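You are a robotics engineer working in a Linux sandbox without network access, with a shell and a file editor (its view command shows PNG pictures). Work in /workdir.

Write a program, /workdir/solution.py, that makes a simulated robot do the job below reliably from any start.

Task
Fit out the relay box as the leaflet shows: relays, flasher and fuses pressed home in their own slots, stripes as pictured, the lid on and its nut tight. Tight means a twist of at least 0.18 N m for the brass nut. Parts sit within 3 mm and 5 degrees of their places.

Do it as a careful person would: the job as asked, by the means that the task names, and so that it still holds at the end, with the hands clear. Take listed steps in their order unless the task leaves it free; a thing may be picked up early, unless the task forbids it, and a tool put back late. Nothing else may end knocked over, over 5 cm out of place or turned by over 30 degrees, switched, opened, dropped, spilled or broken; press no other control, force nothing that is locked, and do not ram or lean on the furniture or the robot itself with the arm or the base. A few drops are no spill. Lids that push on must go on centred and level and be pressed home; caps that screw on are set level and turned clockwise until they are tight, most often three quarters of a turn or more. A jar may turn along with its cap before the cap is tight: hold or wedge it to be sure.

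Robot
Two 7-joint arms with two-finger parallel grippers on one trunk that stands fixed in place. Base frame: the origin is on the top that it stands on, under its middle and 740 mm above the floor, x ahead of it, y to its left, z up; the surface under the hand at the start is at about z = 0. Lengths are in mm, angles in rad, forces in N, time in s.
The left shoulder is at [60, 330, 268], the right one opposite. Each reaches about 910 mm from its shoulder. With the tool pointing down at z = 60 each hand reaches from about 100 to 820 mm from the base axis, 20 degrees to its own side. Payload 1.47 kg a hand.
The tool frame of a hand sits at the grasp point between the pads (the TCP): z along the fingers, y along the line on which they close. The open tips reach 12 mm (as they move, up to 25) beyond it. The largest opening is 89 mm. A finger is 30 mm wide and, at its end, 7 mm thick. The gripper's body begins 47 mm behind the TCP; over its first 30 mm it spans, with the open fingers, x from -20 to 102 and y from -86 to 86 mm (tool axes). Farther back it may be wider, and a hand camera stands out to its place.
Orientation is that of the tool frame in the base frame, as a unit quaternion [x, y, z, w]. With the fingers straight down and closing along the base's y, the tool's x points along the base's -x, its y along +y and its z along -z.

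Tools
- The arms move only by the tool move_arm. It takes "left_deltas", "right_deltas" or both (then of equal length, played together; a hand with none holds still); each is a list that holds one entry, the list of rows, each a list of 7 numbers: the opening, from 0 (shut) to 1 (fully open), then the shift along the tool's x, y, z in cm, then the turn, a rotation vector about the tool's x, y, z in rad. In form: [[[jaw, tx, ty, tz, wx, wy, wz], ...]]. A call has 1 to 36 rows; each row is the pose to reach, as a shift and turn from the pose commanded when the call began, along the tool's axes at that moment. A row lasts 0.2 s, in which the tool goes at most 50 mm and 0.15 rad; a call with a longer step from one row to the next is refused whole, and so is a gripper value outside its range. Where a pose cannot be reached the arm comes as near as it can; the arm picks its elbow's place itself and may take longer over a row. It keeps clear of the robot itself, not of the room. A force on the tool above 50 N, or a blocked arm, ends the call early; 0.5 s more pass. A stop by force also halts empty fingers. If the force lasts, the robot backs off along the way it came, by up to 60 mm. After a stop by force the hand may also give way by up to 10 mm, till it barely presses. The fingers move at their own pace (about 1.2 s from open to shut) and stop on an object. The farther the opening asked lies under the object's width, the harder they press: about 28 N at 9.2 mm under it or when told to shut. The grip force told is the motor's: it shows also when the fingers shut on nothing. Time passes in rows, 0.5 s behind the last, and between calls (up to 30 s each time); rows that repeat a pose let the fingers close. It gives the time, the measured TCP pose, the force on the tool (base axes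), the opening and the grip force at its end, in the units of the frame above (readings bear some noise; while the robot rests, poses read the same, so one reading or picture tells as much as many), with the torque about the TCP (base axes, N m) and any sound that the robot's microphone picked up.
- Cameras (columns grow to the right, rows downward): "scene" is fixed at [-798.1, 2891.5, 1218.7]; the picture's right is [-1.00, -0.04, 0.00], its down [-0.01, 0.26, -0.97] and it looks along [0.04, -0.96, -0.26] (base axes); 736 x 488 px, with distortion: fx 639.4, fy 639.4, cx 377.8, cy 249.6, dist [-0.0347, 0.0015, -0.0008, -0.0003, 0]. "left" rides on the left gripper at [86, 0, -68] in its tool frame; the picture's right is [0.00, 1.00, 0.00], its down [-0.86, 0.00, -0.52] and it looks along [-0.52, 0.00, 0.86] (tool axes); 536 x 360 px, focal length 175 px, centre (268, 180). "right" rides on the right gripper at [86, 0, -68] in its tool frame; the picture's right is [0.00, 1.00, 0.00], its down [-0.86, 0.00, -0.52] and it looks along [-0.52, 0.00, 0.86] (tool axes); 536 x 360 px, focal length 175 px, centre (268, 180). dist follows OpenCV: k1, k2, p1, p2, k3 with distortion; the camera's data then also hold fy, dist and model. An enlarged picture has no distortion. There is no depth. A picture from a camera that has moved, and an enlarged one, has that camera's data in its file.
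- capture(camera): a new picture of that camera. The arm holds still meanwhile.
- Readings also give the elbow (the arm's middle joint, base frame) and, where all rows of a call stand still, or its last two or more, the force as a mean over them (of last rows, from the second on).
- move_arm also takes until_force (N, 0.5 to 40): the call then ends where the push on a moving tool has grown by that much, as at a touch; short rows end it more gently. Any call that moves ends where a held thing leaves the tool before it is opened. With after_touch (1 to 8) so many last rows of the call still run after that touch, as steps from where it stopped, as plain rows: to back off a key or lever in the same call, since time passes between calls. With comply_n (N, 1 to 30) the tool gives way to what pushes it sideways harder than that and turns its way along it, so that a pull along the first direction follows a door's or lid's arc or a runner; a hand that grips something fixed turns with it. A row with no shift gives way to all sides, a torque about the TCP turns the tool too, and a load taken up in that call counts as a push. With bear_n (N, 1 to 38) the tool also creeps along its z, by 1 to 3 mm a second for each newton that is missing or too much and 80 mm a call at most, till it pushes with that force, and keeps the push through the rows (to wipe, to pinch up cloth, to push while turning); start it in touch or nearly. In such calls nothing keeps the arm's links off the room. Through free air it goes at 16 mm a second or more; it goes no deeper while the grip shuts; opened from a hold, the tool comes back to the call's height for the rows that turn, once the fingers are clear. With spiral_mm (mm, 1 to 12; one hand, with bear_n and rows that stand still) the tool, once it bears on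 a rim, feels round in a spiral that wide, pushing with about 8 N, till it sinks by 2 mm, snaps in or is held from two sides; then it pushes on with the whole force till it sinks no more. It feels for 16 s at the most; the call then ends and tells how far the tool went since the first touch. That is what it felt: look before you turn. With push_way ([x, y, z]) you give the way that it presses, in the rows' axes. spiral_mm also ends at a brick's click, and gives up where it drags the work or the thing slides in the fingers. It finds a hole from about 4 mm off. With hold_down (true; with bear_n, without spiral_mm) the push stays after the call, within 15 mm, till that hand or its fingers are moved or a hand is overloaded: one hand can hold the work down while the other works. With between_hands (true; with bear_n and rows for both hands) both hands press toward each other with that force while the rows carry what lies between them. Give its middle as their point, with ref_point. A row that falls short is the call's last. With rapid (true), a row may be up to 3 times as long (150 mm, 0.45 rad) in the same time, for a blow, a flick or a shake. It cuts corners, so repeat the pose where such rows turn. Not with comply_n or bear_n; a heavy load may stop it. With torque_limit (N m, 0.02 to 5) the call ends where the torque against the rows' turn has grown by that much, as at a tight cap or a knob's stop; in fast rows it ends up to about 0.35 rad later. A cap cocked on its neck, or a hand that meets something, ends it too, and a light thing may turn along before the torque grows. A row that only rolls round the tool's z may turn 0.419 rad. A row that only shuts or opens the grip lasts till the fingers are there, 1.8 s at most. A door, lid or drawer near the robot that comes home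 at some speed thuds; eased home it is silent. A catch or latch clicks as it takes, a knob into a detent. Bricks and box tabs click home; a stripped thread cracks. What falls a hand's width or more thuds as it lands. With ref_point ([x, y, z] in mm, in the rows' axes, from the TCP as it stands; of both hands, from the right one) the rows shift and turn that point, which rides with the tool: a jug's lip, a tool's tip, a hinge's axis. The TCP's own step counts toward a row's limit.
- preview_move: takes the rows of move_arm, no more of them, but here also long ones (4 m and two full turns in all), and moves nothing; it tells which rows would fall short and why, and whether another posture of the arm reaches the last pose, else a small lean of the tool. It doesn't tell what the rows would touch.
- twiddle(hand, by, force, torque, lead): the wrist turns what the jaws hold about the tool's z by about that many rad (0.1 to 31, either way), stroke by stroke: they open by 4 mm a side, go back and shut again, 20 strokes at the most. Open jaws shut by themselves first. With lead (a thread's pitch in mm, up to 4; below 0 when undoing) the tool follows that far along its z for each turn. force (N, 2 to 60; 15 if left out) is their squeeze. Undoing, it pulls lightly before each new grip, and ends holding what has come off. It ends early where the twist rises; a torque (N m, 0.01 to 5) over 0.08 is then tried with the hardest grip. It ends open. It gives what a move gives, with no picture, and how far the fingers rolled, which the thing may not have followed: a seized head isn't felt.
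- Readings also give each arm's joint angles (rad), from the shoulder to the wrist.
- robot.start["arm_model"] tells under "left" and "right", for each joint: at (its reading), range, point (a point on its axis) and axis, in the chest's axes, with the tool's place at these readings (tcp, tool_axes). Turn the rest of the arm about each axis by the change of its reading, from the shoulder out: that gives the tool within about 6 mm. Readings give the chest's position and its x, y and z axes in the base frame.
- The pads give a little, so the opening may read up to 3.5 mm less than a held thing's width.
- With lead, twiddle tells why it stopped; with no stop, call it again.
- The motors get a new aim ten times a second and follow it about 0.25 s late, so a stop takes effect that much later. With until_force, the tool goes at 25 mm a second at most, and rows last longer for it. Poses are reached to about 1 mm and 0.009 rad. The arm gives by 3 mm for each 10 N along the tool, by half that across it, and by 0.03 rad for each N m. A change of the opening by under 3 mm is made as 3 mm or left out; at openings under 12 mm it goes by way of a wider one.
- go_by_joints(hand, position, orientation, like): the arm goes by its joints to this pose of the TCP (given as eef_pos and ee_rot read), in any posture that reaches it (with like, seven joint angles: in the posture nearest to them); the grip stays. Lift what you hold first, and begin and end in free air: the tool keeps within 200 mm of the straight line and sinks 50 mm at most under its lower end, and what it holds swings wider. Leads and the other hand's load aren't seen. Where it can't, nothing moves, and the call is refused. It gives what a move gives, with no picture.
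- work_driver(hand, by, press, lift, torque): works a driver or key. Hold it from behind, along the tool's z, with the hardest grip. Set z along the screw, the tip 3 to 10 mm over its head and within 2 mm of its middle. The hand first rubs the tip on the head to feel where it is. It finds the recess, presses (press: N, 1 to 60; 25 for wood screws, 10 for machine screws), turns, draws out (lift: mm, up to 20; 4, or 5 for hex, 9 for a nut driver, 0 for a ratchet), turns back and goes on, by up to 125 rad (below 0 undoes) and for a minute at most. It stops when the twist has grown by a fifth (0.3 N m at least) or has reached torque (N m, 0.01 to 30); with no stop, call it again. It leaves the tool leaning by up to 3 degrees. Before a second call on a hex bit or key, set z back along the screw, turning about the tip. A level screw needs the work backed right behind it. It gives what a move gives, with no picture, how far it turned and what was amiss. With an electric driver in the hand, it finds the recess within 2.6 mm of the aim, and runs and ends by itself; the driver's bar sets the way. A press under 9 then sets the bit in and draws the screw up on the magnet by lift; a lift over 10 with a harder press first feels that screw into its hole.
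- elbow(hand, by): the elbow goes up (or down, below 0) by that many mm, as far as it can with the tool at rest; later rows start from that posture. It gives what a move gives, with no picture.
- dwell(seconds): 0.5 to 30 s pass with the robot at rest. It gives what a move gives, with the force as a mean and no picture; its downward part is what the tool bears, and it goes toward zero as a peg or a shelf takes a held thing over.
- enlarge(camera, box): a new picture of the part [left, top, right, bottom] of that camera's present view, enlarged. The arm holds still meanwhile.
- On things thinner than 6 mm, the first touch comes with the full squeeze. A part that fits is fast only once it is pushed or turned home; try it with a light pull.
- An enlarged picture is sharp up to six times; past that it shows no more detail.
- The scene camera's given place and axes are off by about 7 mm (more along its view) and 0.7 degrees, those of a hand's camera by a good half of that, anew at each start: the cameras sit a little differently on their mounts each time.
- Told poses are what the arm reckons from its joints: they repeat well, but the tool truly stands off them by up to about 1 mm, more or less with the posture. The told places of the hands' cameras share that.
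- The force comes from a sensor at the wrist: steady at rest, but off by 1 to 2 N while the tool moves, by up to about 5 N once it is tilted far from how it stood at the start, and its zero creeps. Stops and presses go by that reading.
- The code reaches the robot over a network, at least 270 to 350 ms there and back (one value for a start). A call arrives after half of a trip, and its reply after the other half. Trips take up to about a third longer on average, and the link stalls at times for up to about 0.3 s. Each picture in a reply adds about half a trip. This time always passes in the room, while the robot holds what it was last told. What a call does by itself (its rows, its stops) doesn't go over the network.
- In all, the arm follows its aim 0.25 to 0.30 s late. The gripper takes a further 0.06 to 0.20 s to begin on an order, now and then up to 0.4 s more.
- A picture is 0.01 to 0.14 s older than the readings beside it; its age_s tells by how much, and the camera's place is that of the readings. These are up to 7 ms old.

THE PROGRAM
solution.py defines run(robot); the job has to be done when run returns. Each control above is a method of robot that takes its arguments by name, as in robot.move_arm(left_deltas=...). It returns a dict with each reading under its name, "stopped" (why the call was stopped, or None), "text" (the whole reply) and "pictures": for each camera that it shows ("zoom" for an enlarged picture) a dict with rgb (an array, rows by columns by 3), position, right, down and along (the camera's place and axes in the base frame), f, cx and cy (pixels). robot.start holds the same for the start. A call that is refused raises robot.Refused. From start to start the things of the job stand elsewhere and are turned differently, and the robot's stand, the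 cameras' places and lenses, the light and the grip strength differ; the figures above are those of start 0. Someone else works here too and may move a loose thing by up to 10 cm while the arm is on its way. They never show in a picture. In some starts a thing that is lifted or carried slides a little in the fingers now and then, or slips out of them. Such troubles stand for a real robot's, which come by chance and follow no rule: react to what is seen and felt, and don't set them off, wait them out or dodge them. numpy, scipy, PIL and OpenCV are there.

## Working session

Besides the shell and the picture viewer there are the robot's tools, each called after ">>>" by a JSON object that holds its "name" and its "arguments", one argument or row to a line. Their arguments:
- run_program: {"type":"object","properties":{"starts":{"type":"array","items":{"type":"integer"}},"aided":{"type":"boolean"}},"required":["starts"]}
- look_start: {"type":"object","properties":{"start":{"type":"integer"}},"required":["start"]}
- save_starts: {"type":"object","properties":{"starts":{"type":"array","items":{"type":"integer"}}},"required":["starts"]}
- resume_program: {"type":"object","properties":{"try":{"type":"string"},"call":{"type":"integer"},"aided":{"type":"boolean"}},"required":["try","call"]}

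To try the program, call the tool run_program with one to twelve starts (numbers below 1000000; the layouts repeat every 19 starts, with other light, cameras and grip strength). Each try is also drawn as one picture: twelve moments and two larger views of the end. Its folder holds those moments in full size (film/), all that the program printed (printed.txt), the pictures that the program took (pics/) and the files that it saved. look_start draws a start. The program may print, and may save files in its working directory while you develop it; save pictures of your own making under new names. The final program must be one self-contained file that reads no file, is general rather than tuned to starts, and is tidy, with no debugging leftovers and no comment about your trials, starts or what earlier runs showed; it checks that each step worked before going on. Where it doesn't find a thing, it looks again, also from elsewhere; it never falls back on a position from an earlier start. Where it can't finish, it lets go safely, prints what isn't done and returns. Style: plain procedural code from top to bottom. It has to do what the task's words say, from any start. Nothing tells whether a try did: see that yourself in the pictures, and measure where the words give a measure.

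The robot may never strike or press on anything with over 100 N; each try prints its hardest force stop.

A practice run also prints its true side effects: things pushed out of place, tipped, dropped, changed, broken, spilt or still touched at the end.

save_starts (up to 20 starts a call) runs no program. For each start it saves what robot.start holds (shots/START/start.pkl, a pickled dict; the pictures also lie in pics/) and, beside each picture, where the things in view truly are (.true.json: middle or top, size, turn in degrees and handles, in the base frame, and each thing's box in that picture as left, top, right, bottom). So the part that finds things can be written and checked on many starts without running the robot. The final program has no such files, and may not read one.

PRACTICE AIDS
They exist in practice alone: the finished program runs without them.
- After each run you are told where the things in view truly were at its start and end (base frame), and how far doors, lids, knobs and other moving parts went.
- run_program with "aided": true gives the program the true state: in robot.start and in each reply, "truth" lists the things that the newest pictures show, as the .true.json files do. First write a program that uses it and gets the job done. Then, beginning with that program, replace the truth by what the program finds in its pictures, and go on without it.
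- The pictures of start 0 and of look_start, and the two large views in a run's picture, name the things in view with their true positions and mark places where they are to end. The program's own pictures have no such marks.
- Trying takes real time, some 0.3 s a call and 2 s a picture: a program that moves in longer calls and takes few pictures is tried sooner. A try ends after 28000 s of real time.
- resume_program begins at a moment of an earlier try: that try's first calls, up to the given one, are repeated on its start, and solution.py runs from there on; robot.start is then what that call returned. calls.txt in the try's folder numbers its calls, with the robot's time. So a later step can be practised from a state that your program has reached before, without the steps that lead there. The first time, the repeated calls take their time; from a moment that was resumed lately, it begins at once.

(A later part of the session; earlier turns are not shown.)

```bash
cd /workdir; cat > tab.py <<'E'
import json,pickle
for s in range(10,19):
    seen={}
    for c in ['scene','left','right']:
        for t in json.load(open(f'shots/{s}/pics/000_{c}.true.json'))['things']:
            seen[(t['name'],tuple(t.get('centre',[0])))]=t
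    st=pickle.load(open(f'shots/{s}/start.pkl','rb'))
    print('== start',s,st['left_eef_pos'],st['right_eef_pos'], st['pictures']['left']['f'],st['pictures']['right']['f'])
    for k in sorted(seen):
        t=seen[k]
        if 'relay' in t['name'] and 'box' not in t['name']: continue
        print('   ',t['name'],t.get('centre'),t.get('yaw'),t.get('tilt'),{kk:v for kk,v in t.items() if kk not in('name','centre','size','yaw','tilt','box','foot_top_z')})
E
python3 tab.py
```

```text
== start 10 [376.0, 471.7, 410.0] [462.5, -12.5, 355.3] 175.3 175.3
    blade fuse [239.0, 406.0, 17.0] -34.0 90 {}
    blade fuse [252.0, 319.0, 17.0] -44.0 90 {}
    blade fuse [270.0, 272.0, 17.0] 60.0 90 {}
    blade fuse [355.0, 295.0, 17.0] 58.0 90 {}
    blade fuse [402.0, 412.0, 14.0] 0.0 102 {}
    blade fuse [406.0, 303.0, 14.0] -14.0 126 {}
    brass nut [83.0, -165.0, 8.0] 118.0 0 {}
    clear lid [294.0, -192.0, 43.0] 97.0 0 {}
    cordless polisher [850.0, -51.0, 294.0] -180.0 180 {}
    cordless polisher trigger [850.0, -82.0, 308.0] None None {'handles': [[850.0, -88.0, 307.0]], 'moves': 'slides', 'axis': [0.0, 1.0, 0.0], 'now': -0.0, 'shut_open': [0.0, 6.0]}
    flasher can [312.0, 263.0, 41.0] -90.0 0 {}
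    relay box [297.0, 50.0, 69.0] -90.0 0 {}
    wiring leaflet [516.0, 19.0, 133.0] -90.0 0 {}
== start 11 [352.0, 170.5, 330.2] [368.7, -133.1, 388.4] 175.3 175.3
    blade fuse [190.0, -93.0, 17.0] -6.0 90 {}
    blade fuse [199.0, 324.0, 17.0] 80.0 90 {}
    blade fuse [258.0, 210.0, 17.0] -24.0 90 {}
    blade fuse [312.0, 316.0, 17.0] 91.0 90 {}
    blade fuse [374.0, 316.0, 17.0] 111.0 90 {}
    blade fuse [384.0, 200.0, 17.0] 22.0 90 {}
    brass nut [129.0, -28.0, 20.0] 171.0 0 {}
    clear lid [307.0, -295.0, 43.0] -86.0 0 {}
    flasher can [312.0, 163.0, 41.0] -90.0 0 {}
    ignition coil box [252.0, 425.0, 28.0] -84.0 0 {}
    relay box [297.0, -50.0, 69.0] -90.0 0 {}
    wiring board [262.0, -50.0, 15.0] -90.0 0 {}
    wiring leaflet [524.0, -16.0, 133.0] -89.0 0 {}
== start 12 [337.4, 198.0, 356.0] [379.6, -97.3, 381.7] 175.3 175.3
    blade fuse [246.0, 37.0, 17.0] -109.0 90 {}
    blade fuse [287.0, 309.0, 17.0] -103.0 90 {}
    blade fuse [298.0, 347.0, 17.0] -90.0 90 {}
    blade fuse [302.0, 233.0, 17.0] 37.0 90 {}
    blade fuse [428.0, 313.0, 17.0] -97.0 90 {}
    blade fuse [463.0, 254.0, 10.0] -11.0 90 {}
    brass nut [158.0, -147.0, 8.0] -90.0 0 {}
    clear lid [298.0, -309.0, 43.0] -176.0 0 {}
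    flasher can [362.0, 213.0, 41.0] -90.0 0 {}
    ignition coil box [302.0, 475.0, 28.0] -84.0 0 {}
    relay box [347.0, 0.0, 69.0] -90.0 0 {}
    wiring board [312.0, 0.0, 15.0] -90.0 0 {}
    wiring leaflet [581.0, -31.0, 133.0] -90.0 0 {}
== start 13 [335.1, 202.4, 392.7] [366.5, -138.7, 385.6] 175.3 175.3
    blade fuse [249.0, -54.0, 17.0] -170.0 90 {}
    blade fuse [267.0, 324.0, 15.0] 90.0 117 {}
    blade fuse [285.0, 215.0, 17.0] -104.0 90 {}
    blade fuse [315.0, 311.0, 17.0] 58.0 90 {}
    blade fuse [432.0, 305.0, 17.0] 59.0 90 {}
    blade fuse [433.0, 261.0, 17.0] -41.0 90 {}
    brass nut [215.0, -98.0, 20.0] 95.0 0 {}
    clear lid [361.0, -322.0, 43.0] -82.0 0 {}
    flasher can [362.0, 163.0, 41.0] -90.0 0 {}
    ignition coil box [302.0, 425.0, 28.0] -84.0 0 {}
    relay box [347.0, -50.0, 69.0] -90.0 0 {}
    wiring board [312.0, -50.0, 15.0] -90.0 0 {}
    wiring leaflet [573.0, -67.0, 133.0] -89.0 0 {}
== start 14 [343.7, 187.4, 346.2] [370.9, -123.4, 312.0] 175.3 175.3
    blade fuse [237.0, 100.0, 35.0] -90.0 0 {}
    blade fuse [241.0, -60.0, 17.0] -148.0 90 {}
    blade fuse [245.0, -125.0, 17.0] 4.0 90 {}
    blade fuse [252.0, -8.0, 17.0] -54.0 90 {}
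    blade fuse [284.0, 207.0, 17.0] 37.0 90 {}
    blade fuse [297.0, 296.0, 17.0] 58.0 90 {}
    brass nut [190.0, -338.0, 20.0] -119.0 0 {}
    clear lid [357.0, -295.0, 43.0] -86.0 0 {}
    flasher can [362.0, 163.0, 41.0] -90.0 0 {}
    ignition coil box [302.0, 425.0, 28.0] -84.0 0 {}
    relay box [347.0, -50.0, 69.0] -90.0 0 {}
    wiring board [312.0, -50.0, 15.0] -90.0 0 {}
    wiring leaflet [573.0, -40.0, 133.0] -88.0 0 {}
== start 15 [377.5, 353.8, 312.1] [461.9, 17.4, 355.5] 175.3 175.3
    blade fuse [274.0, 372.0, 17.0] 85.0 90 {}
    blade fuse [282.0, 289.0, 17.0] 146.0 90 {}
    blade fuse [313.0, 239.0, 17.0] 45.0 90 {}
    blade fuse [320.0, 335.0, 17.0] -52.0 90 {}
    blade fuse [406.0, 314.0, 17.0] 156.0 90 {}
    blade fuse [458.0, 341.0, 11.0] 0.0 90 {}
    brake cylinder [202.0, 470.0, 23.0] -102.0 0 {}
    brass nut [231.0, -36.0, 20.0] -172.0 0 {}
    clear lid [393.0, -252.0, 43.0] 96.0 0 {}
    flasher can [362.0, 213.0, 41.0] -90.0 0 {}
    ignition coil box [302.0, 475.0, 28.0] -84.0 0 {}
    relay box [347.0, 0.0, 69.0] -90.0 0 {}
    wiring leaflet [584.0, -56.0, 133.0] -91.0 0 {}
== start 16 [348.1, 179.2, 357.3] [378.7, -98.5, 357.3] 175.3 175.3
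    blade fuse [237.0, 280.0, 35.0] -90.0 0 {}
    blade fuse [282.0, 264.0, 17.0] -146.0 90 {}
    blade fuse [313.0, 316.0, 17.0] 81.0 90 {}
    blade fuse [419.0, 329.0, 13.0] 90.0 106 {}
    blade fuse [426.0, 245.0, 17.0] -88.0 90 {}
    blade fuse [442.0, 177.0, 17.0] 1.0 90 {}
    brass nut [226.0, -2.0, 20.0] 115.0 0 {}
    clear lid [249.0, -324.0, 43.0] 178.0 0 {}
    flasher can [362.0, 163.0, 41.0] -90.0 0 {}
    ignition coil box [302.0, 425.0, 28.0] -84.0 0 {}
    relay box [347.0, -50.0, 69.0] -90.0 0 {}
    wiring board [312.0, -50.0, 15.0] -90.0 0 {}
    wiring leaflet [581.0, -42.0, 133.0] -90.0 0 {}
== start 17 [381.7, 490.0, 343.4] [389.5, 40.3, 307.6] 175.3 175.3
    blade fuse [187.0, 344.0, 35.0] -90.0 0 {}
    blade fuse [196.0, 133.0, 17.0] -15.0 90 {}
    blade fuse [228.0, 366.0, 17.0] -64.0 90 {}
    blade fuse [247.0, 272.0, 17.0] 13.0 90 {}
    blade fuse [263.0, 341.0, 17.0] 0.0 90 {}
    blade fuse [358.0, 431.0, 10.0] 70.0 110 {}
    brake cylinder [152.0, 520.0, 23.0] -102.0 0 {}
    clear lid [360.0, -251.0, 43.0] 5.0 0 {}
    flasher can [312.0, 263.0, 41.0] -90.0 0 {}
    ignition coil box [252.0, 525.0, 28.0] -84.0 0 {}
    relay box [297.0, 50.0, 69.0] -90.0 0 {}
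    wiring board [262.0, 50.0, 15.0] -90.0 0 {}
    wiring leaflet [522.0, 50.0, 133.0] -90.0 0 {}
== start 18 [336.7, 200.0, 380.6] [374.5, -114.0, 349.8] 175.3 175.3
    blade fuse [237.0, 172.0, 35.0] -90.0 0 {}
    blade fuse [239.0, 52.0, 17.0] 11.0 90 {}
    blade fuse [301.0, 205.0, 17.0] 33.0 90 {}
    blade fuse [306.0, 275.0, 17.0] 109.0 90 {}
    blade fuse [437.0, 185.0, 17.0] 26.0 90 {}
    blade fuse [466.0, 271.0, 5.0] -38.0 90 {}
    brass nut [220.0, -205.0, 20.0] -150.0 0 {}
    clear lid [270.0, -344.0, 43.0] -17.0 0 {}
    flasher can [362.0, 163.0, 41.0] -90.0 0 {}
    ignition coil box [302.0, 425.0, 28.0] -84.0 0 {}
    relay box [347.0, -50.0, 69.0] -90.0 0 {}
    wiring board [312.0, -50.0, 15.0] -90.0 0 {}
    wiring leaflet [574.0, -67.0, 133.0] -88.0 0 {}
```

```bash
cd /workdir; mkdir -p v; cat > mont.py <<'E'
import cv2,numpy as np,sys
ims=[]
for s in range(19):
    ims.append(np.hstack([cv2.imread(f'shots/{s}/pics/000_right.png'),cv2.imread(f'shots/{s}/pics/000_left.png')]))
    cv2.putText(ims[-1],str(s),(5,350),0,1,(0,255,255),2)
ims.append(ims[-1]*0)
for k in range(4):
    cv2.imwrite(f'v/m{k}.png',np.vstack(ims[k*5:k*5+5]))
E
python3 mont.py
```

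```text
(no output)
```

View /workdir/v/m0.png

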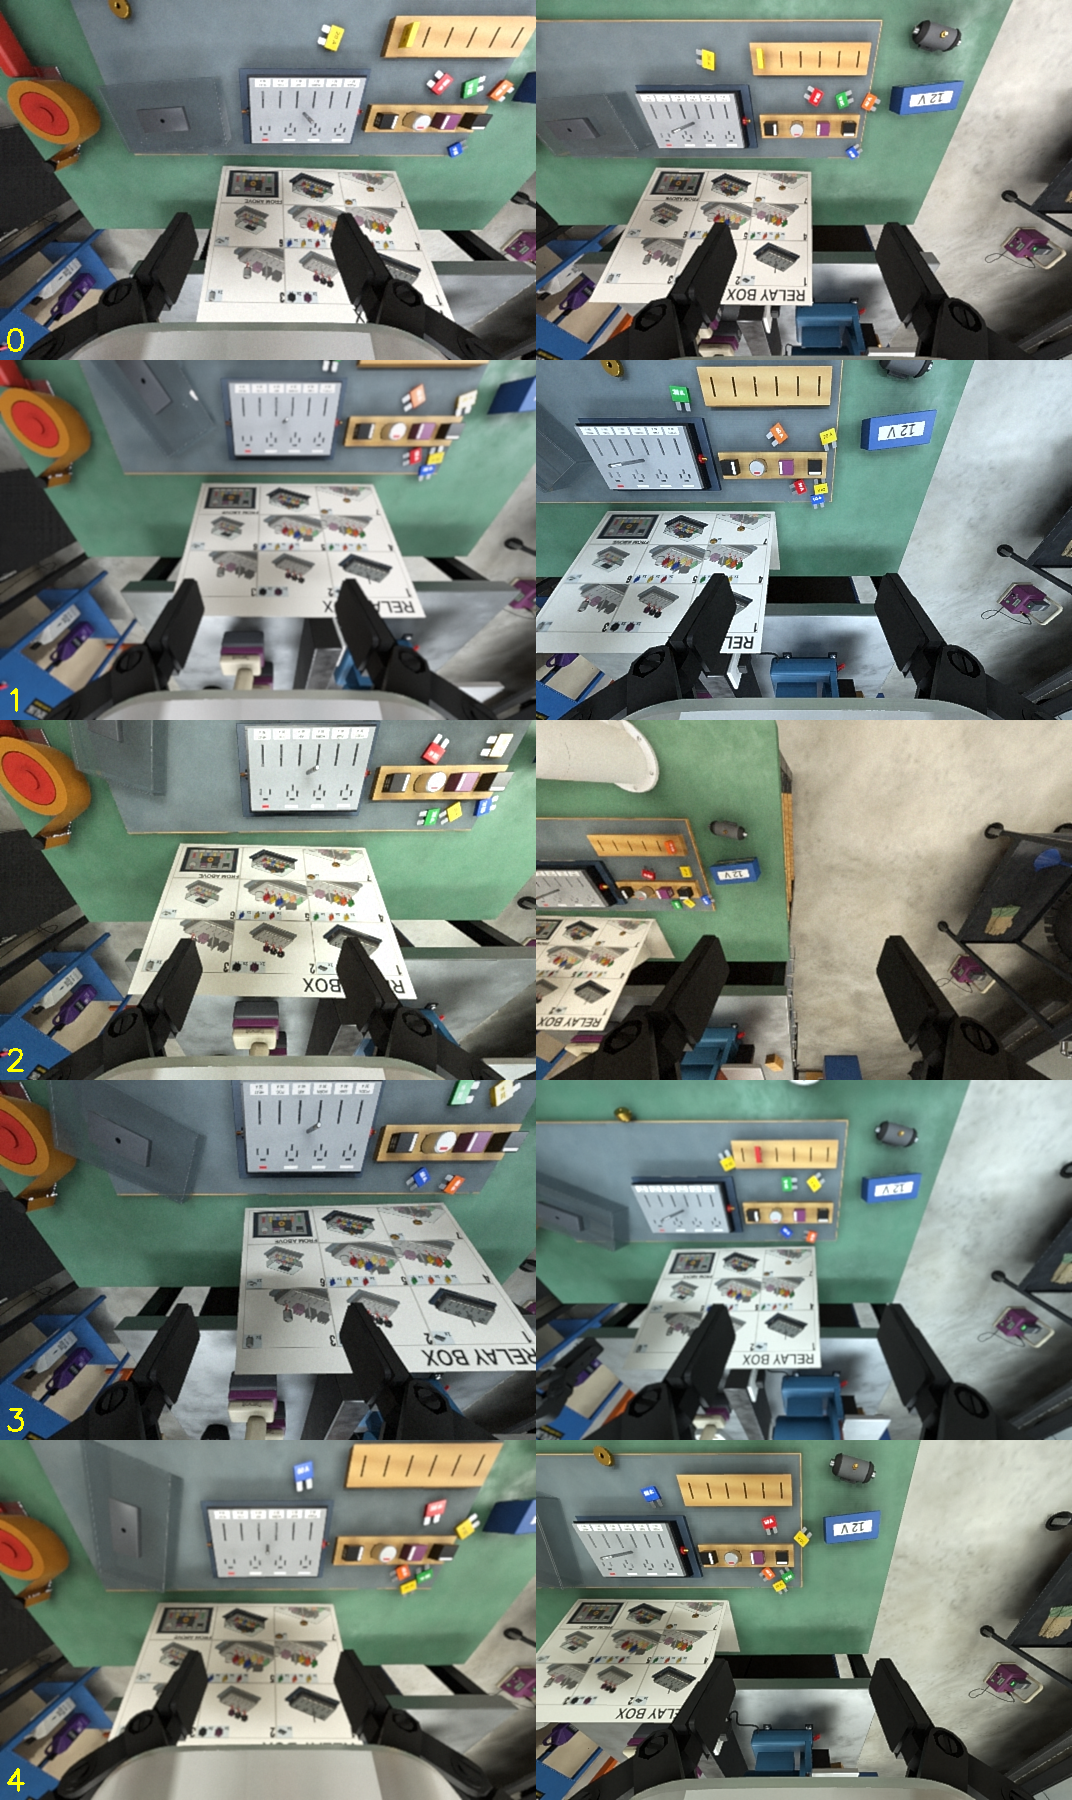

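```bash
cd /workdir; cat > solution.py <<'E'
import numpy as np, pickle
from PIL import Image
def run(robot):
    def save(r,n):
        p=r['pictures']['zoom']
        print(n,{k:(v.shape if k=='rgb' else v) for k,v in p.items()})
        Image.fromarray(p['rgb']).save(n+'.png')
    print([k for k in robot.start])
    print([k for k in dir(robot)])
    save(robot.enlarge(camera='right',box=[190,160,460,330]),'leaf')
    save(robot.enlarge(camera='right',box=[220,163,310,223]),'leaf_a')
    save(robot.enlarge(camera='right',box=[235,55,375,150]),'box')
    save(robot.enlarge(camera='left',box=[215,70,350,165]),'rel')
    save(robot.enlarge(camera='right',box=[90,60,240,160]),'lid')
    r=robot.capture(camera='left')
    print(r['text'])
    print(r.get('truth'))
E
```

```text
(no output)
```

>>> {"name": "run_program", "arguments": {
  "starts": [0],
  "aided": true
}}

```text
start 0: the program ran to its end; ended at 3 s after 6 calls; force stops 0; side effects: none; picture: runs/003_start0/film.png
truly, at the start (base frame, mm): clear lid middle [357.0, -295.0, 43.0], turned -86.0 degrees; blade fuse middle [307.0, 266.0, 17.0], turned 77.0 degrees; blade fuse middle [314.0, 324.0, 17.0], turned 77.0 degrees; blade fuse middle [237.0, 100.0, 35.0], turned -90.0 degrees; blade fuse middle [426.0, 304.0, 17.0], turned -108.0 degrees; blade fuse middle [236.0, -12.0, 17.0], turned -70.0 degrees; blade fuse middle [300.0, 198.0, 17.0], turned -81.0 degrees; lamp relay middle [362.0, 275.0, 38.0], turned -90.0 degrees; lamp relay middle [362.0, 107.0, 38.0], turned 0.0 degrees; horn relay middle [362.0, 219.0, 38.0], turned -180.0 degrees; flasher can middle [362.0, 163.0, 41.0], turned -90.0 degrees; brass nut middle [201.0, -338.0, 20.0], turned 150.0 degrees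; relay box middle [347.0, -50.0, 69.0], turned -90.0 degrees; wiring leaflet middle [580.0, -15.0, 133.0], turned -92.0 degrees; wiring board middle [312.0, -50.0, 15.0], turned -90.0 degrees; ignition coil box middle [302.0, 425.0, 28.0], turned -84.0 degrees
truly, at the end (base frame, mm): clear lid middle [357.0, -295.0, 43.0], turned -86.0 degrees; blade fuse middle [307.0, 266.0, 17.0], turned 77.0 degrees; blade fuse middle [314.0, 324.0, 17.0], turned 77.0 degrees; blade fuse middle [237.0, 100.0, 35.0], turned -90.0 degrees; blade fuse middle [426.0, 304.0, 17.0], turned -108.0 degrees; blade fuse middle [236.0, -12.0, 17.0], turned -70.0 degrees; blade fuse middle [300.0, 198.0, 17.0], turned -81.0 degrees; lamp relay middle [362.0, 275.0, 38.0], turned -90.0 degrees; lamp relay middle [362.0, 107.0, 38.0], turned 0.0 degrees; horn relay middle [362.0, 219.0, 38.0], turned -180.0 degrees; flasher can middle [362.0, 163.0, 41.0], turned -90.0 degrees; brass nut middle [201.0, -338.0, 20.0], turned 150.0 degrees; relay box middle [347.0, -50.0, 69.0], turned -90.0 degrees; wiring leaflet middle [580.0, -15.0, 133.0], turned -92.0 degrees; wiring board middle [312.0, -50.0, 15.0], turned -90.0 degrees; ignition coil box middle [302.0, 425.0, 28.0], turned -84.0 degrees
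': (360, 536, 3)}
lid {'position': array([ 288.4, -115.4,  383.3]), 'right': array([-1.0e-04,  1.0e+00,  2.3e-03]), 'down': array([ 0.8564, -0.0011,  0.5164]), 'along': array([ 0.5164,  0.002 , -0.8564]), 'f': 626.3, 'cx': 636.1, 'cy': 430.1, 'age_s': 0.02, 'rgb': (360, 536, 3)}
taken
[{'name': 'clear lid', 'centre': [357.0, -295.0, 43.0], 'size': [198.0, 118.0, 62.0], 'yaw': -86.0, 'tilt': 0, 'foot_top_z': [12.0, 74.0]}, {'name': 'blade fuse', 'centre': [307.0, 266.0, 17.0], 'size': [9.0, 29.0, 34.0], 'yaw': 77.0, 'tilt': 90, 'foot_top_z': [12.0, 21.0]}, {'name': 'blade fuse', 'centre': [314.0, 324.0, 17.0], 'size': [9.0, 29.0, 34.0], 'yaw': 77.0, 'tilt': 90, 'foot_top_z': [12.0, 21.0]}, {'name': 'blade fuse', 'centre': [237.0, 100.0, 35.0], 'size': [9.0, 29.0, 34.0], 'yaw': -90.0, 'tilt': 0, 'foot_top_z': [18.0, 52.0]}, {'name': 'blade fuse', 'centre': [426.0, 304.0, 17.0], 'size': [9.0, 29.0, 34.0], 'yaw': -108.0, 'tilt': 90, 'foot_top_z': [12.0, 21.0]}, {'name': 'blade fuse', 'centre': [236.0, -12.0, 17.0], 'size': [9.0, 29.0, 34.0], 'yaw': -70.0, 'tilt': 90, 'foot_top_z': [12.0, 21.0]}, {'name': 'blade fuse', 'centre': [300.0, 198.0, 17.0], 'size': [9.0, 29.0, 34.0], 'yaw': -81.0, 'tilt': 90, 'foot_top_z': [12.0, 21.0]}, {'name': 'lamp relay', 'centre': [362.0, 275.0, 38.0], 'size': [28.0, 28.0, 37.0], 'yaw': -90.0, 'tilt': 0, 'foot_top_z': [19.0, 56.0]}, {'name': 'lamp relay', 'centre': [362.0, 107.0, 38.0], 'size': [28.0, 28.0, 37.0], 'yaw': 0.0, 'tilt': 0, 'foot_top_z': [19.0, 56.0]}, {'name': 'horn relay', 'centre': [362.0, 219.0, 38.0], 'size': [28.0, 28.0, 37.0], 'yaw': -180.0, 'tilt': 0, 'foot_top_z': [19.0, 56.0]}, {'name': 'flasher can', 'centre': [362.0, 163.0, 41.0], 'size': [30.0, 30.0, 43.0], 'yaw': -90.0, 'tilt': 0, 'foot_top_z': [19.0, 62.0]}, {'name':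 'brass nut', 'centre': [201.0, -338.0, 20.0], 'size': [27.0, 27.0, 15.0], 'yaw': 150.0, 'tilt': 0, 'foot_top_z': [12.0, 27.0]}, {'name': 'relay box', 'centre': [347.0, -50.0, 69.0], 'size': [230.0, 136.0, 114.0], 'yaw': -90.0, 'tilt': 0, 'foot_top_z': [12.0, 126.0]}, {'name': 'wiring leaflet', 'centre': [580.0, -15.0, 133.0], 'size': [420.0, 193.0, 265.0], 'yaw': -92.0, 'tilt': 0, 'foot_top_z': [0.0, 265.0]}, {'name': 'wiring board', 'centre': [312.0, -50.0, 15.0], 'size': [740.0, 270.0, 30.0], 'yaw': -90.0, 'tilt': 0, 'foot_top_z': [0.0, 30.0]}, {'name': 'ignition coil box', 'centre': [302.0, 425.0, 28.0], 'size': [110.0, 50.0, 55.0], 'yaw': -84.0, 'tilt': 0, 'foot_top_z': [0.0, 55.0]}]
```

```bash
cd /workdir; ls -R runs/003_start0; head -c 2500 runs/003_start0/printed.txt; cat runs/003_start0/calls.txt
```

```text
runs/003_start0:
box.png
calls.txt
film
film.png
leaf.png
leaf_a.png
lid.png
pics
printed.txt
rel.png
solution.py

runs/003_start0/film:
00_0s.png
01_0s.png
02_0s.png
03_0s.png
04_0s.png
05_0s.png
06_3s.png
07_3s.png
08_3s.png
09_3s.png
10_3s.png
11_3s.png

runs/003_start0/pics:
000_left.json
000_left.png
000_right.json
000_right.png
000_scene.json
000_scene.png
001_zoom.json
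001_zoom.png
002_zoom.json
002_zoom.png
003_zoom.json
003_zoom.png
004_zoom.json
004_zoom.png
005_zoom.json
005_zoom.png
006_left.json
006_left.png
['stopped', 'text', 'time_s', 'left_eef_pos', 'left_ee_rot', 'left_force', 'left_torque', 'left_grip_width', 'left_gripper_force', 'left_joint angles', 'left_elbow', 'right_eef_pos', 'right_ee_rot', 'right_force', 'right_torque', 'right_grip_width', 'right_gripper_force', 'right_joint angles', 'right_elbow', 'chest position', 'chest axes', 'truth', 'pictures', 'arm_model']
['Refused', '__class__', '__delattr__', '__dict__', '__dir__', '__doc__', '__eq__', '__firstlineno__', '__format__', '__ge__', '__getattr__', '__getattribute__', '__getstate__', '__gt__', '__hash__', '__init__', '__init_subclass__', '__le__', '__lt__', '__module__', '__ne__', '__new__', '__reduce__', '__reduce_ex__', '__repr__', '__setattr__', '__sizeof__', '__static_attributes__', '__str__', '__subclasshook__', '__weakref__', '_answer', '_n', 'start']
leaf {'position': array([ 288.2, -115.3,  383.2]), 'right': array([-2.0e-04,  1.0e+00,  2.4e-03]), 'down': array([ 0.8565, -0.0011,  0.5161]), 'along': array([ 0.5161,  0.0021, -0.8565]), 'f': 348.0, 'cx': 154.8, 'cy': 51.0, 'age_s': 0.037, 'rgb': (360, 536, 3)}
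leaf_a {'position': array([ 288.3, -115.4,  383.2]), 'right': array([-1.0e-04,  1.0e+00,  2.3e-03]), 'down': array([ 0.8564, -0.0011,  0.5164]), 'along': array([ 0.5164,  0.002 , -0.8564]), 'f': 1043.9, 'cx': 285.9, 'cy': 102.6, 'age_s': 0.028, 'rgb': (360, 536, 3)}
box {'position': array([ 288.4, -115.4,  383.3]), 'right': array([-1.0e-04,  1.0e+00,  2.3e-03]), 'down': array([ 0.8564, -0.0011,  0.5164]), 'along': array([ 0.5164,  0.0021, -0.8564]), 'f': 664.2, 'cx': 127.8, 'cy': 473.7, 'age_s': 0.03, 'rgb': (360, 536, 3)}
rel {'position': array([260.2, 180.2, 435.3]), 'right': array([1.3e-03, 1.0e+00, 5.0e-04]), 'down': array([ 0.8563, -0.0014,  0.5164]), 'along': array([ 5.164e-01, -3.000e-04, -8.563e-01]), 'f': 664.2, 'cx': 213.1, 'cy': 416.8, 'age_s': 0.037, 'rgb': (360, 536, 3)}
lid {'position': array([ 288.4, -115.4,  383.3]), 'right': array([-1.0e-04,  1.0e+00,  2.3e-03]), 'down': array([ 0.8564, -0.0011,  0.5164]), 'along': array([ 0.5164,  0.002 , -0.8564]), 'f': 626.3, 'cx': 636.1, 'cy': 430.1, 'age_s': 0.02, 'rgb': (360, 536, 3)}
taken
[{'name': 'clear lid', 'centre': [357.0, -295.0, 43.0], 'size': [198.0, 118.0, 62.0], 'yaw': -86.0, 'tilt': 0, 'foot_top_z': [12.0, 74.0]}, {'name': 'blade fuse', 'centre': [307.0, 266.0, 17.0], 'size': [9.0, 29.0, 34.0], 'yaw': 77.0, 'tilt': 90, 'foot_top_z': [12.0, 21.0]}, {'name': 'blade fuse', 'centre': [314.0, 324.0, 17.0], 'size': [91 0.2 s enlarge
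2 0.7 s enlarge
3 1.3 s enlarge
4 1.9 s enlarge
5 2.5 s enlarge
6 3.0 s capture
```

View /workdir/runs/003_start0/film.png

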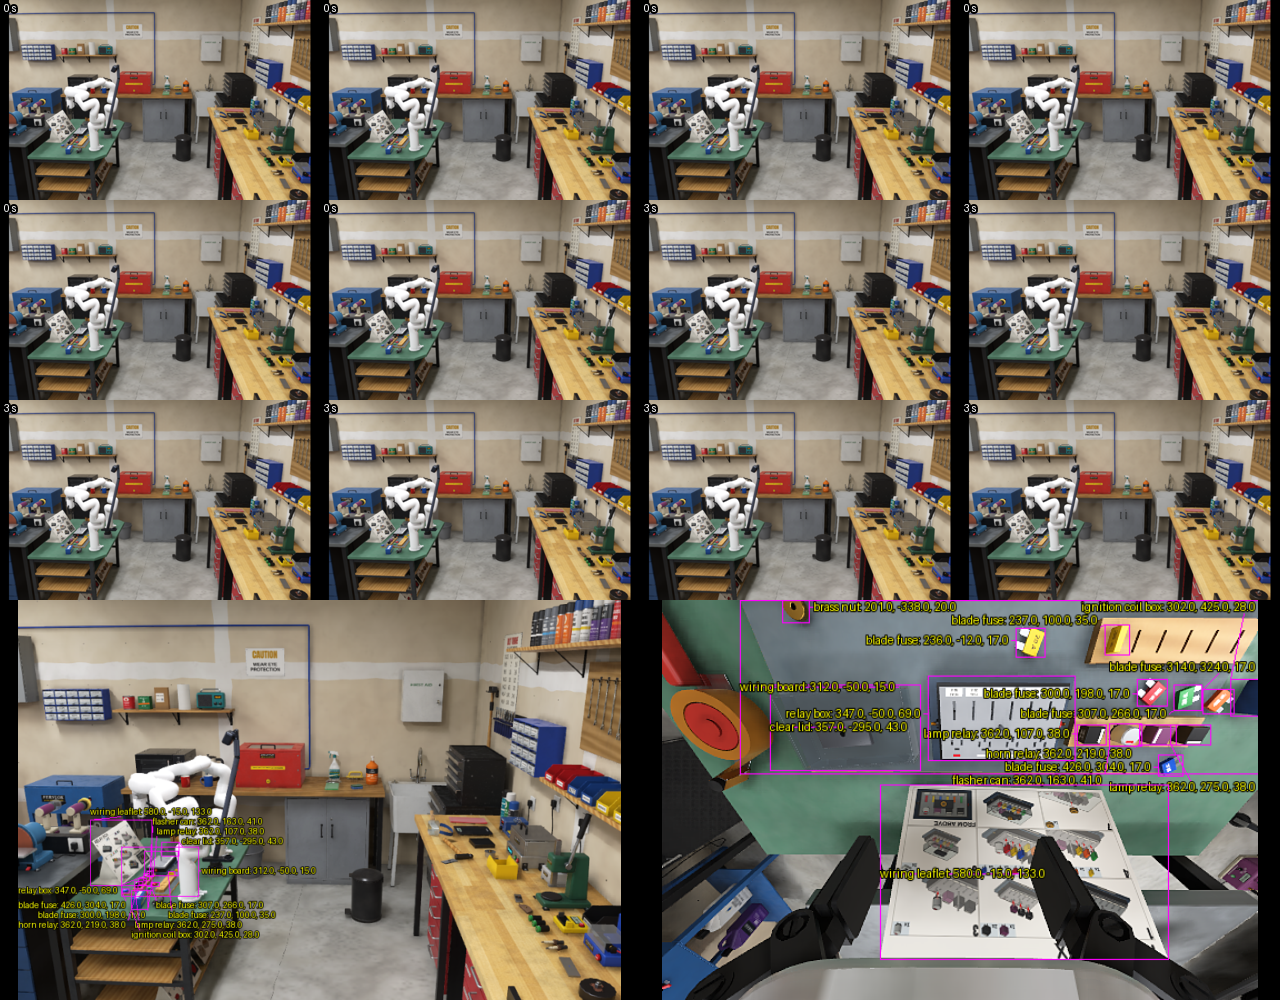

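```bash
cd /workdir; python3 -c "
import cv2,numpy as np
d='runs/003_start0/'
f=lambda n: cv2.resize(cv2.imread(d+n+'.png')[::-1,::-1],None,fx=1.5,fy=1.5,interpolation=cv2.INTER_CUBIC)
cv2.imwrite('v/a.png',np.vstack([np.hstack([f('leaf'),f('leaf_a')]),np.hstack([f('box'),f('rel')]),np.hstack([f('lid'),f('lid')*0])]))
"
```

```text
(no output)
```

View /workdir/v/a.png

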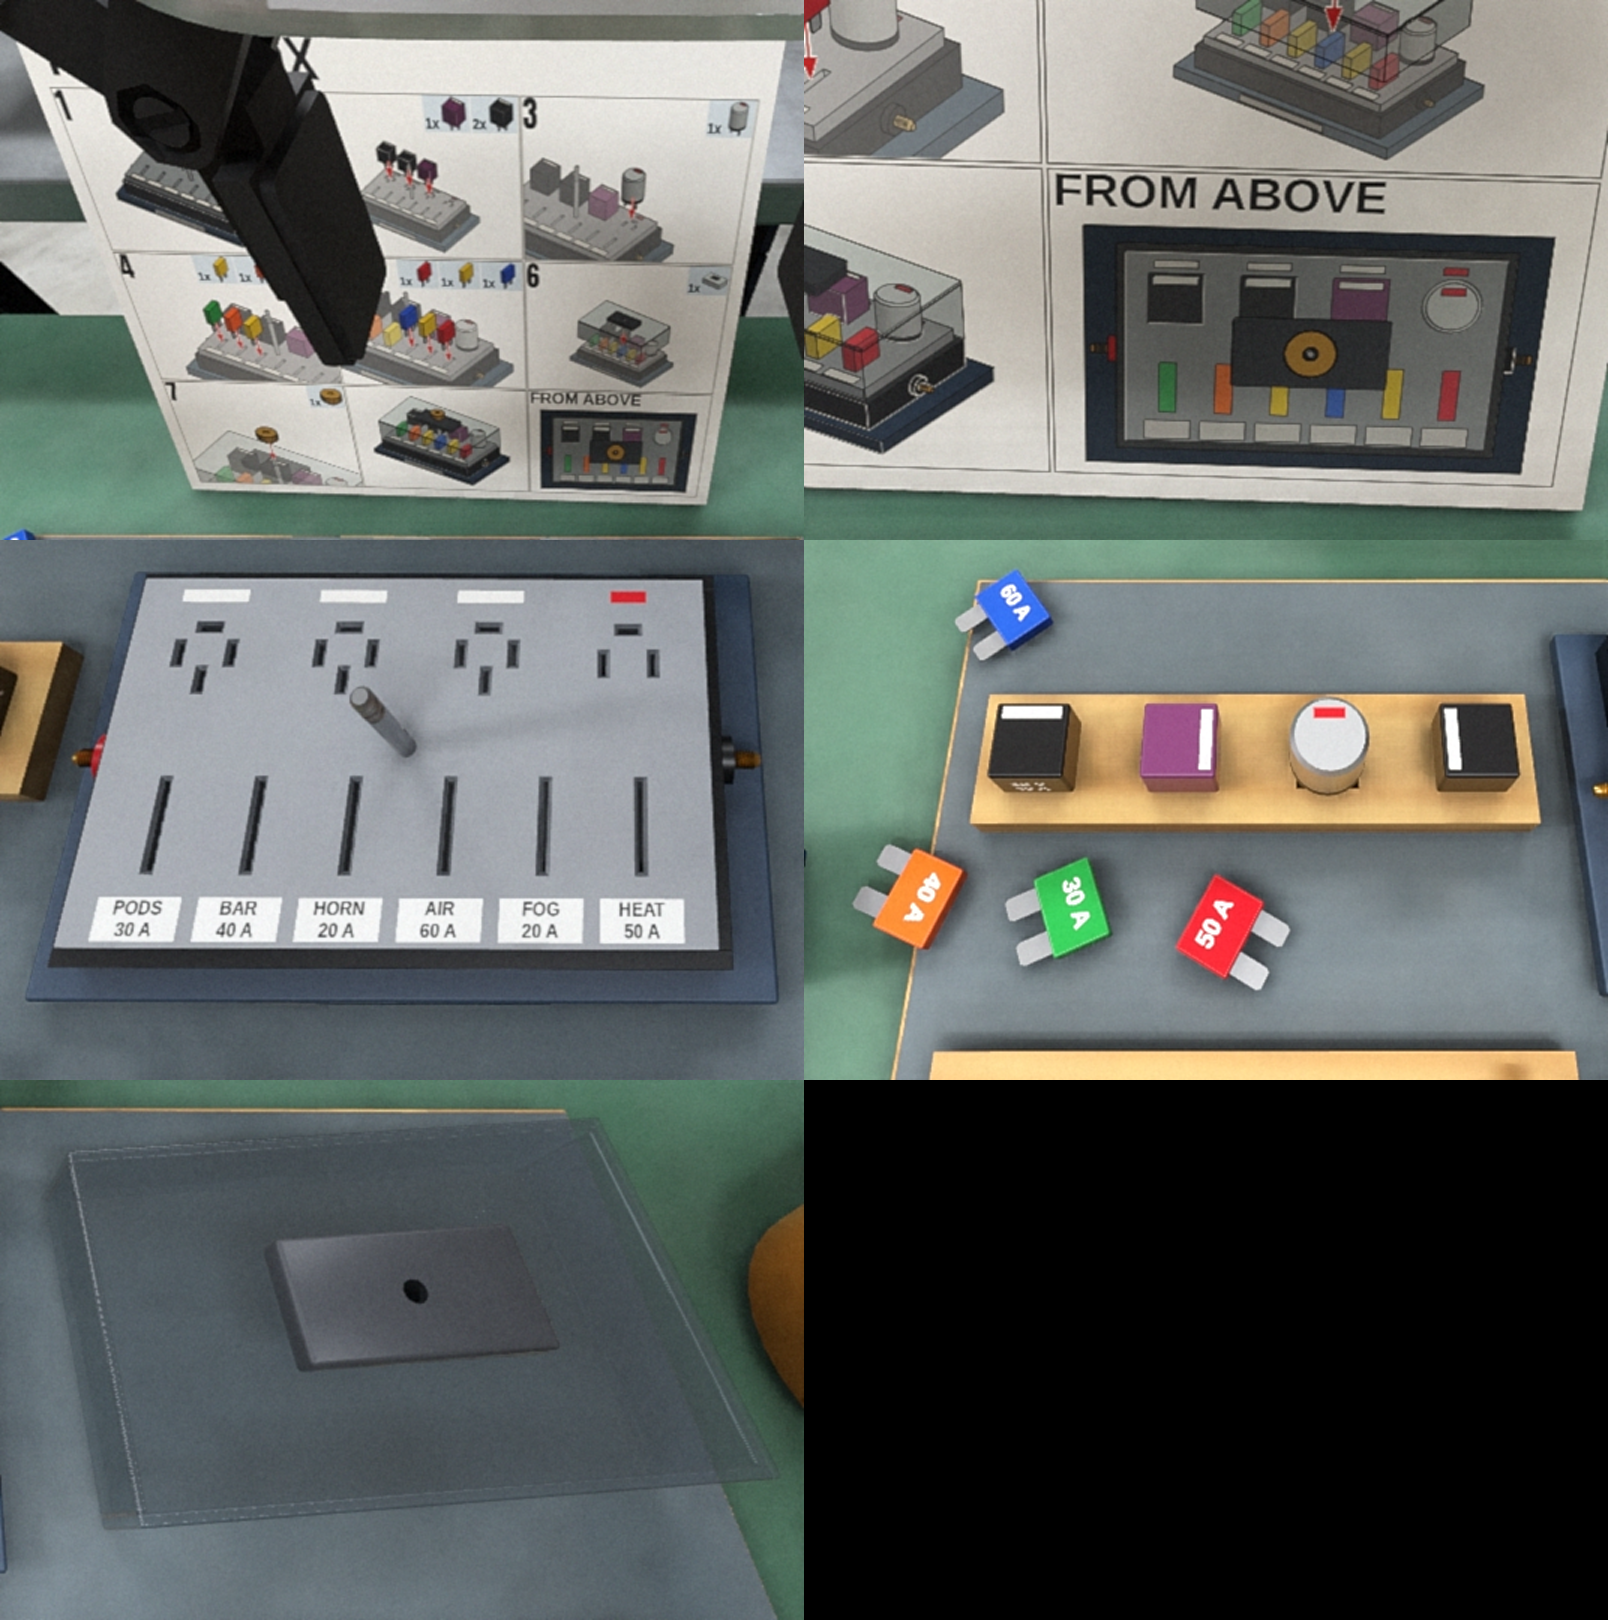

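```bash
cd /workdir; cat > leaf.py <<'E'
import json,pickle,cv2,numpy as np
out=[]
for s in range(19):
    st=pickle.load(open(f'shots/{s}/start.pkl','rb'))
    p=st['pictures']['right']
    t=[t for t in json.load(open(f'shots/{s}/pics/000_right.true.json'))['things'] if 'leaflet' in t['name']][0]
    c=np.array(t['centre']);a=np.radians(t['yaw'])
    u=np.array([np.cos(a),np.sin(a),0]);n=np.array([-np.sin(a),np.cos(a),0])
    foot=c*[1,1,0]-96*n; up=np.array([0,0,265])+96*n; up=up/np.linalg.norm(up)
    U,V=np.meshgrid(np.linspace(-60,215,300),np.linspace(170,0,190))
    P=foot+U[...,None]*u+V[...,None]*up-p['position']
    z=P@p['along'];x=P@p['right']/z*p['f']+p['cx'];y=P@p['down']/z*p['f']+p['cy']
    im=cv2.remap(p['rgb'],x.astype('f4'),y.astype('f4'),cv2.INTER_CUBIC)[...,::-1].copy()
    cv2.putText(im,str(s),(5,20),0,.7,(0,0,255),2)
    out.append(im)
out.append(out[0]*0)
cv2.imwrite('v/a.png',np.vstack([np.hstack(out[i:i+5]) for i in range(0,20,5)]))
E
python3 leaf.py
```

```text
(no output)
```

View /workdir/v/a.png

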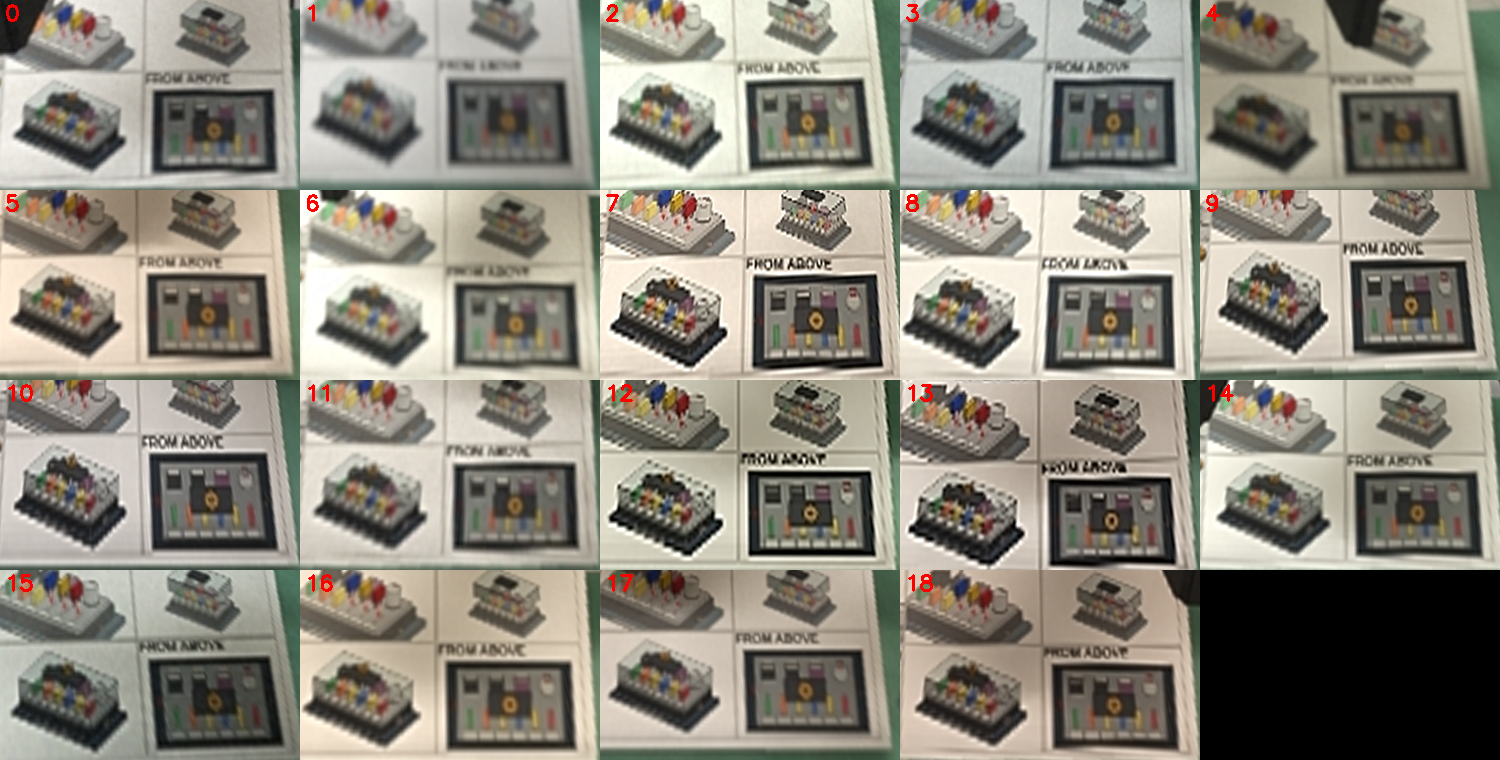

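```bash
cd /workdir; mkdir -p dev
cat > dev/lib0.py <<'E'
import numpy as np, cv2, pickle, time
from scipy.spatial.transform import Rotation as Rot
np.set_printoptions(precision=2, suppress=True, linewidth=150)
DOWN = np.diag([-1.0, 1.0, -1.0])
S = {}
def pose(R, p):
    T = np.eye(4); T[:3, :3] = R; T[:3, 3] = p
    return T
def rot(ax, deg): return Rot.from_euler(ax, deg, degrees=True).as_matrix()
def down(p, yaw=0, pitch=0): return pose(rot('z', yaw) @ DOWN @ rot('y', pitch), p)
def tcp(hand):
    r = S['last']
    return pose(Rot.from_quat(r[hand + '_ee_rot']).as_matrix(), r[hand + '_eef_pos'])
def begin(robot):
    S['robot'] = robot; S['last'] = robot.start
    S['cmd'] = {h: tcp(h) for h in ('left', 'right')}
    S['jaw'] = {'left': 1.0, 'right': 1.0}
    S['log'] = []
def rows_to(A, B, jaw, step=40, turn=0.13):
    D = np.linalg.inv(A) @ B
    w = Rot.from_matrix(D[:3, :3]).as_rotvec(); t = D[:3, 3]
    n = int(max(1, np.ceil(np.linalg.norm(t) / step), np.ceil(np.linalg.norm(w) / turn)))
    return [[jaw, *(t * k / n / 10), *(w * k / n)] for k in range(1, n + 1)]
def move(hand, T, jaw=None, step=40, hold=1, verbose=True, **kw):
    if jaw is not None: S['jaw'][hand] = jaw
    rows = rows_to(S['cmd'][hand], T, S['jaw'][hand], step)
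    rows += [rows[-1]] * hold
    t0 = time.time()
    r = S['robot'].move_arm(**{hand + '_deltas': [[[float(x) for x in q] for q in rows]]}, **kw)
    S['last'] = r
    S['cmd'][hand] = T.copy() if not r['stopped'] else tcp(hand)
    E = np.linalg.inv(T) @ tcp(hand)
    if verbose: print(hand, 'to', T[:3, 3], 'err', E[:3, 3], np.degrees(Rot.from_matrix(E[:3, :3]).as_rotvec()), 'F', r[hand + '_force'], 'w', r[hand + '_grip_width'], r[hand + '_gripper_force'], r['stopped'], 'q', r[hand + '_joint angles'], 't', r['time_s'], round(time.time() - t0, 1), list(r.get('pictures', {})))
    return r
def snap(hand, name, box=None):
    r = S['robot'].capture(camera=hand) if box is None else S['robot'].enlarge(camera=hand, box=[int(b) for b in box])
    p = dict(r['pictures'][hand if box is None else 'zoom'])
    p.update(name=name, hand=hand, tcp={h: tcp(h) for h in ('left', 'right')}, width={h: S['last'][h + '_grip_width'] for h in ('left', 'right')}, truth=r.get('truth'), box=box)
    S['log'].append(p)
    return p
def proj(hand, P):
    c = (np.linalg.inv(tcp(hand)) @ [*P, 1])[:3] - [86, 0, -68]
    z = c @ [-0.5164, 0, 0.8563]
    return np.array([268 + 175.3 * c[1] / z, 180 + 175.3 * (c @ [-0.8563, 0, -0.5164]) / z]), z
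def zoom(hand, name, P, half):
    (u, v), z = proj(hand, P)
    h = max(30, 175.3 * half / z); w = h * 536 / 360
    u = np.clip(u, w, 536 - w); v = np.clip(v, h, 360 - h)
    return snap(hand, name, [u - w, v - h, u + w, v + h])
def save():
    pickle.dump(S['log'], open('log.pkl', 'wb'))
E
cat > dev/e1.py <<'E'
def run(robot):
    begin(robot)
    try:
        move('right', down([300, -330, 300]))
        r=move('left', down([370, -50, 200]))
        print(r['text'])
        zoom('left','box1',[347,-50,45],85)
        zoom('left','box1a',[380,0,45],30)
        move('left', down([347, -50, 200],90))
        zoom('left','box2',[347,-50,45],110)
        move('left', down([347, -50, 220],170))
        zoom('left','box3',[347,-50,45],85)
        move('left', down([347, -50, 200],0,-30))
        zoom('left','box4',[347,-50,45],85)
        move('left', down([347, -50, 200],0,20))
        zoom('left','box5',[347,-50,45],85)
        move('left', down([347, -110, 150],0),jaw=0,hold=6)
        move('left', down([347, -110, 90],0))
        r=move('left', down([347, -110, 50],0),until_force=4,step=3)
        print(r['text'])
        snap('left','touch')
        zoom('left','touchz',[347,-110,45],30)
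        move('left', down([347, -110, 150],0))
        move('left', down([300, 50, 200],0))
        move('left', down([290, 30, 60],0))
        move('left', down([270, 30, 50],0))
        r=move('left', down([270, 30, 25],0),until_force=4,step=3)
        move('left', down([270, 30, 200],0))
        # gripper from the side
        move('left', down([300, 100, 220],0))
        move('right', down([300, -130, 230],90,-55))
        snap('right','g0')
        zoom('right','g0z',[300,100,290],130)
        move('left', down([300, 100, 220],90),hold=6)
        zoom('right','g1z',[300,100,250],80)
        move('left', down([300, 100, 220],90),jaw=0.12,hold=6)
        zoom('right','g2z',[300,100,250],80)
        move('left', down([300, 100, 220],90),jaw=0.4,hold=6)
        zoom('right','g3z',[300,100,250],80)
        move('left', down([300, 100, 220],90),jaw=1,hold=6)
        zoom('right','g4z',[300,100,290],130)
    finally:
        save()
E
cat dev/lib0.py dev/e1.py > solution.py
```

```text
(no output)
```

```bash
cd /workdir; cat > dev/kin.py <<'E'
import numpy as np, pickle
from scipy.spatial.transform import Rotation as Rot
exec(open('/workdir/dev/lib0.py').read())
st=pickle.load(open('/workdir/shots/0/start.pkl','rb'))
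AM=st['arm_model']; CH=np.array(st['chest position'])
def fk(hand,q):
    m=AM[hand]; T=np.eye(4); pts=[];axs=[]
    for i in range(7):
        a=np.array(m['axis'][i]);a=a/np.linalg.norm(a);p=np.array(m['point'][i])+CH
        pts.append(T[:3,:3]@p+T[:3,3]);axs.append(T[:3,:3]@a)
        R=Rot.from_rotvec(a*(q[i]-m['at'][i])).as_matrix()
        T=T@pose(R,p-R@p)
    return T@pose(np.array(m['tool_axes']).T,np.array(m['tcp'])+CH),np.array(pts),np.array(axs)
def ik(hand,T,q0,it=100,pull=0.0):
    q=np.array(q0,float);lo,hi=np.array(AM[hand]['range']).T
    for k in range(it):
        F,p,a=fk(hand,q)
        e=np.r_[(T[:3,3]-F[:3,3])/300,Rot.from_matrix(T[:3,:3]@F[:3,:3].T).as_rotvec()]
        if np.linalg.norm(e)<1e-4:break
        J=np.vstack([np.cross(a,F[:3,3]-p).T/300,a.T])
        dq=J.T@np.linalg.solve(J@J.T+1e-3*np.eye(6),e)
        dq*=min(1,0.3/np.abs(dq).max())
        q=np.clip(q+dq,lo+.02,hi-.02)
    return q,np.linalg.norm(e)
def path(hand,q,T,n=20):
    A=fk(hand,q)[0];w=Rot.from_matrix(A[:3,:3].T@T[:3,:3]).as_rotvec();worst=0
    for k in range(1,n+1):
        q,e=ik(hand,pose(A[:3,:3]@Rot.from_rotvec(w*k/n).as_matrix(),A[:3,3]+(T[:3,3]-A[:3,3])*k/n),q);worst=max(worst,e)
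    return q,worst
if __name__=='__main__':
    for hand in AM:
        print(fk(hand,np.zeros(7))[0], fk(hand,np.zeros(7))[1],fk(hand,np.zeros(7))[2])
    q=AM['right']['at']
    for T in [down([300,-330,300],-90),down([300,-130,300],-90,60),down([300,-130,300],-90,100)]:
        q,e=path('right',q,T);print(q,e,fk('right',q)[1][[3,4]])
E
python3 dev/kin.py
```

```text
[[  -1.     -0.      0.    -40.8 ]
 [   0.     -1.      0.    330.18]
 [   0.      0.      1.   1150.38]
 [   0.      0.      0.      1.  ]] [[  60.1   330.2   268.1 ]
 [  60.1   330.2   268.1 ]
 [  60.13  330.23  561.15]
 [ 112.62  330.15  561.13]
 [  35.2   330.25  903.64]
 [  35.2   330.25  903.64]
 [ -40.8   330.18 1000.58]] [[ 0.  0. -1.]
 [ 0.  1.  0.]
 [-0. -0. -1.]
 [ 0.  1. -0.]
 [-0. -0. -1.]
 [ 0.  1. -0.]
 [-0. -0. -1.]]
[[  -1.      0.     -0.    -40.96]
 [  -0.     -1.      0.   -329.81]
 [  -0.      0.      1.   1150.41]
 [   0.      0.      0.      1.  ]] [[  60.1  -329.8   268.1 ]
 [  60.1  -329.8   268.1 ]
 [  60.11 -329.76  561.1 ]
 [ 112.62 -329.84  561.14]
 [  35.13 -329.74  903.63]
 [  35.13 -329.74  903.63]
 [ -40.9  -329.83 1000.61]] [[ 0.  0.  1.]
 [-0.  1.  0.]
 [-0.  0.  1.]
 [-0.  1. -0.]
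 [-0.  0.  1.]
 [-0.  1.  0.]
 [-0.  0.  1.]]
[ 0.39 -0.88 -0.25  2.5  -0.19  1.5  -1.33] 1.8213694191413291e-06 [[-114.43 -415.11  493.7 ]
 [ 226.1  -347.85  546.78]]
[ 0.75 -1.02 -0.58  2.85  0.63  0.92 -1.56] 1.2893288526506538e-05 [[ -85.6  -505.85  458.91]
 [ 223.99 -344.17  422.62]]
[ 1.03 -1.18 -1.3   2.97  0.9   0.87 -2.21] 3.4056216382968672e-06 [[ -32.93 -583.56  392.92]
 [ 238.91 -380.88  301.65]]
```

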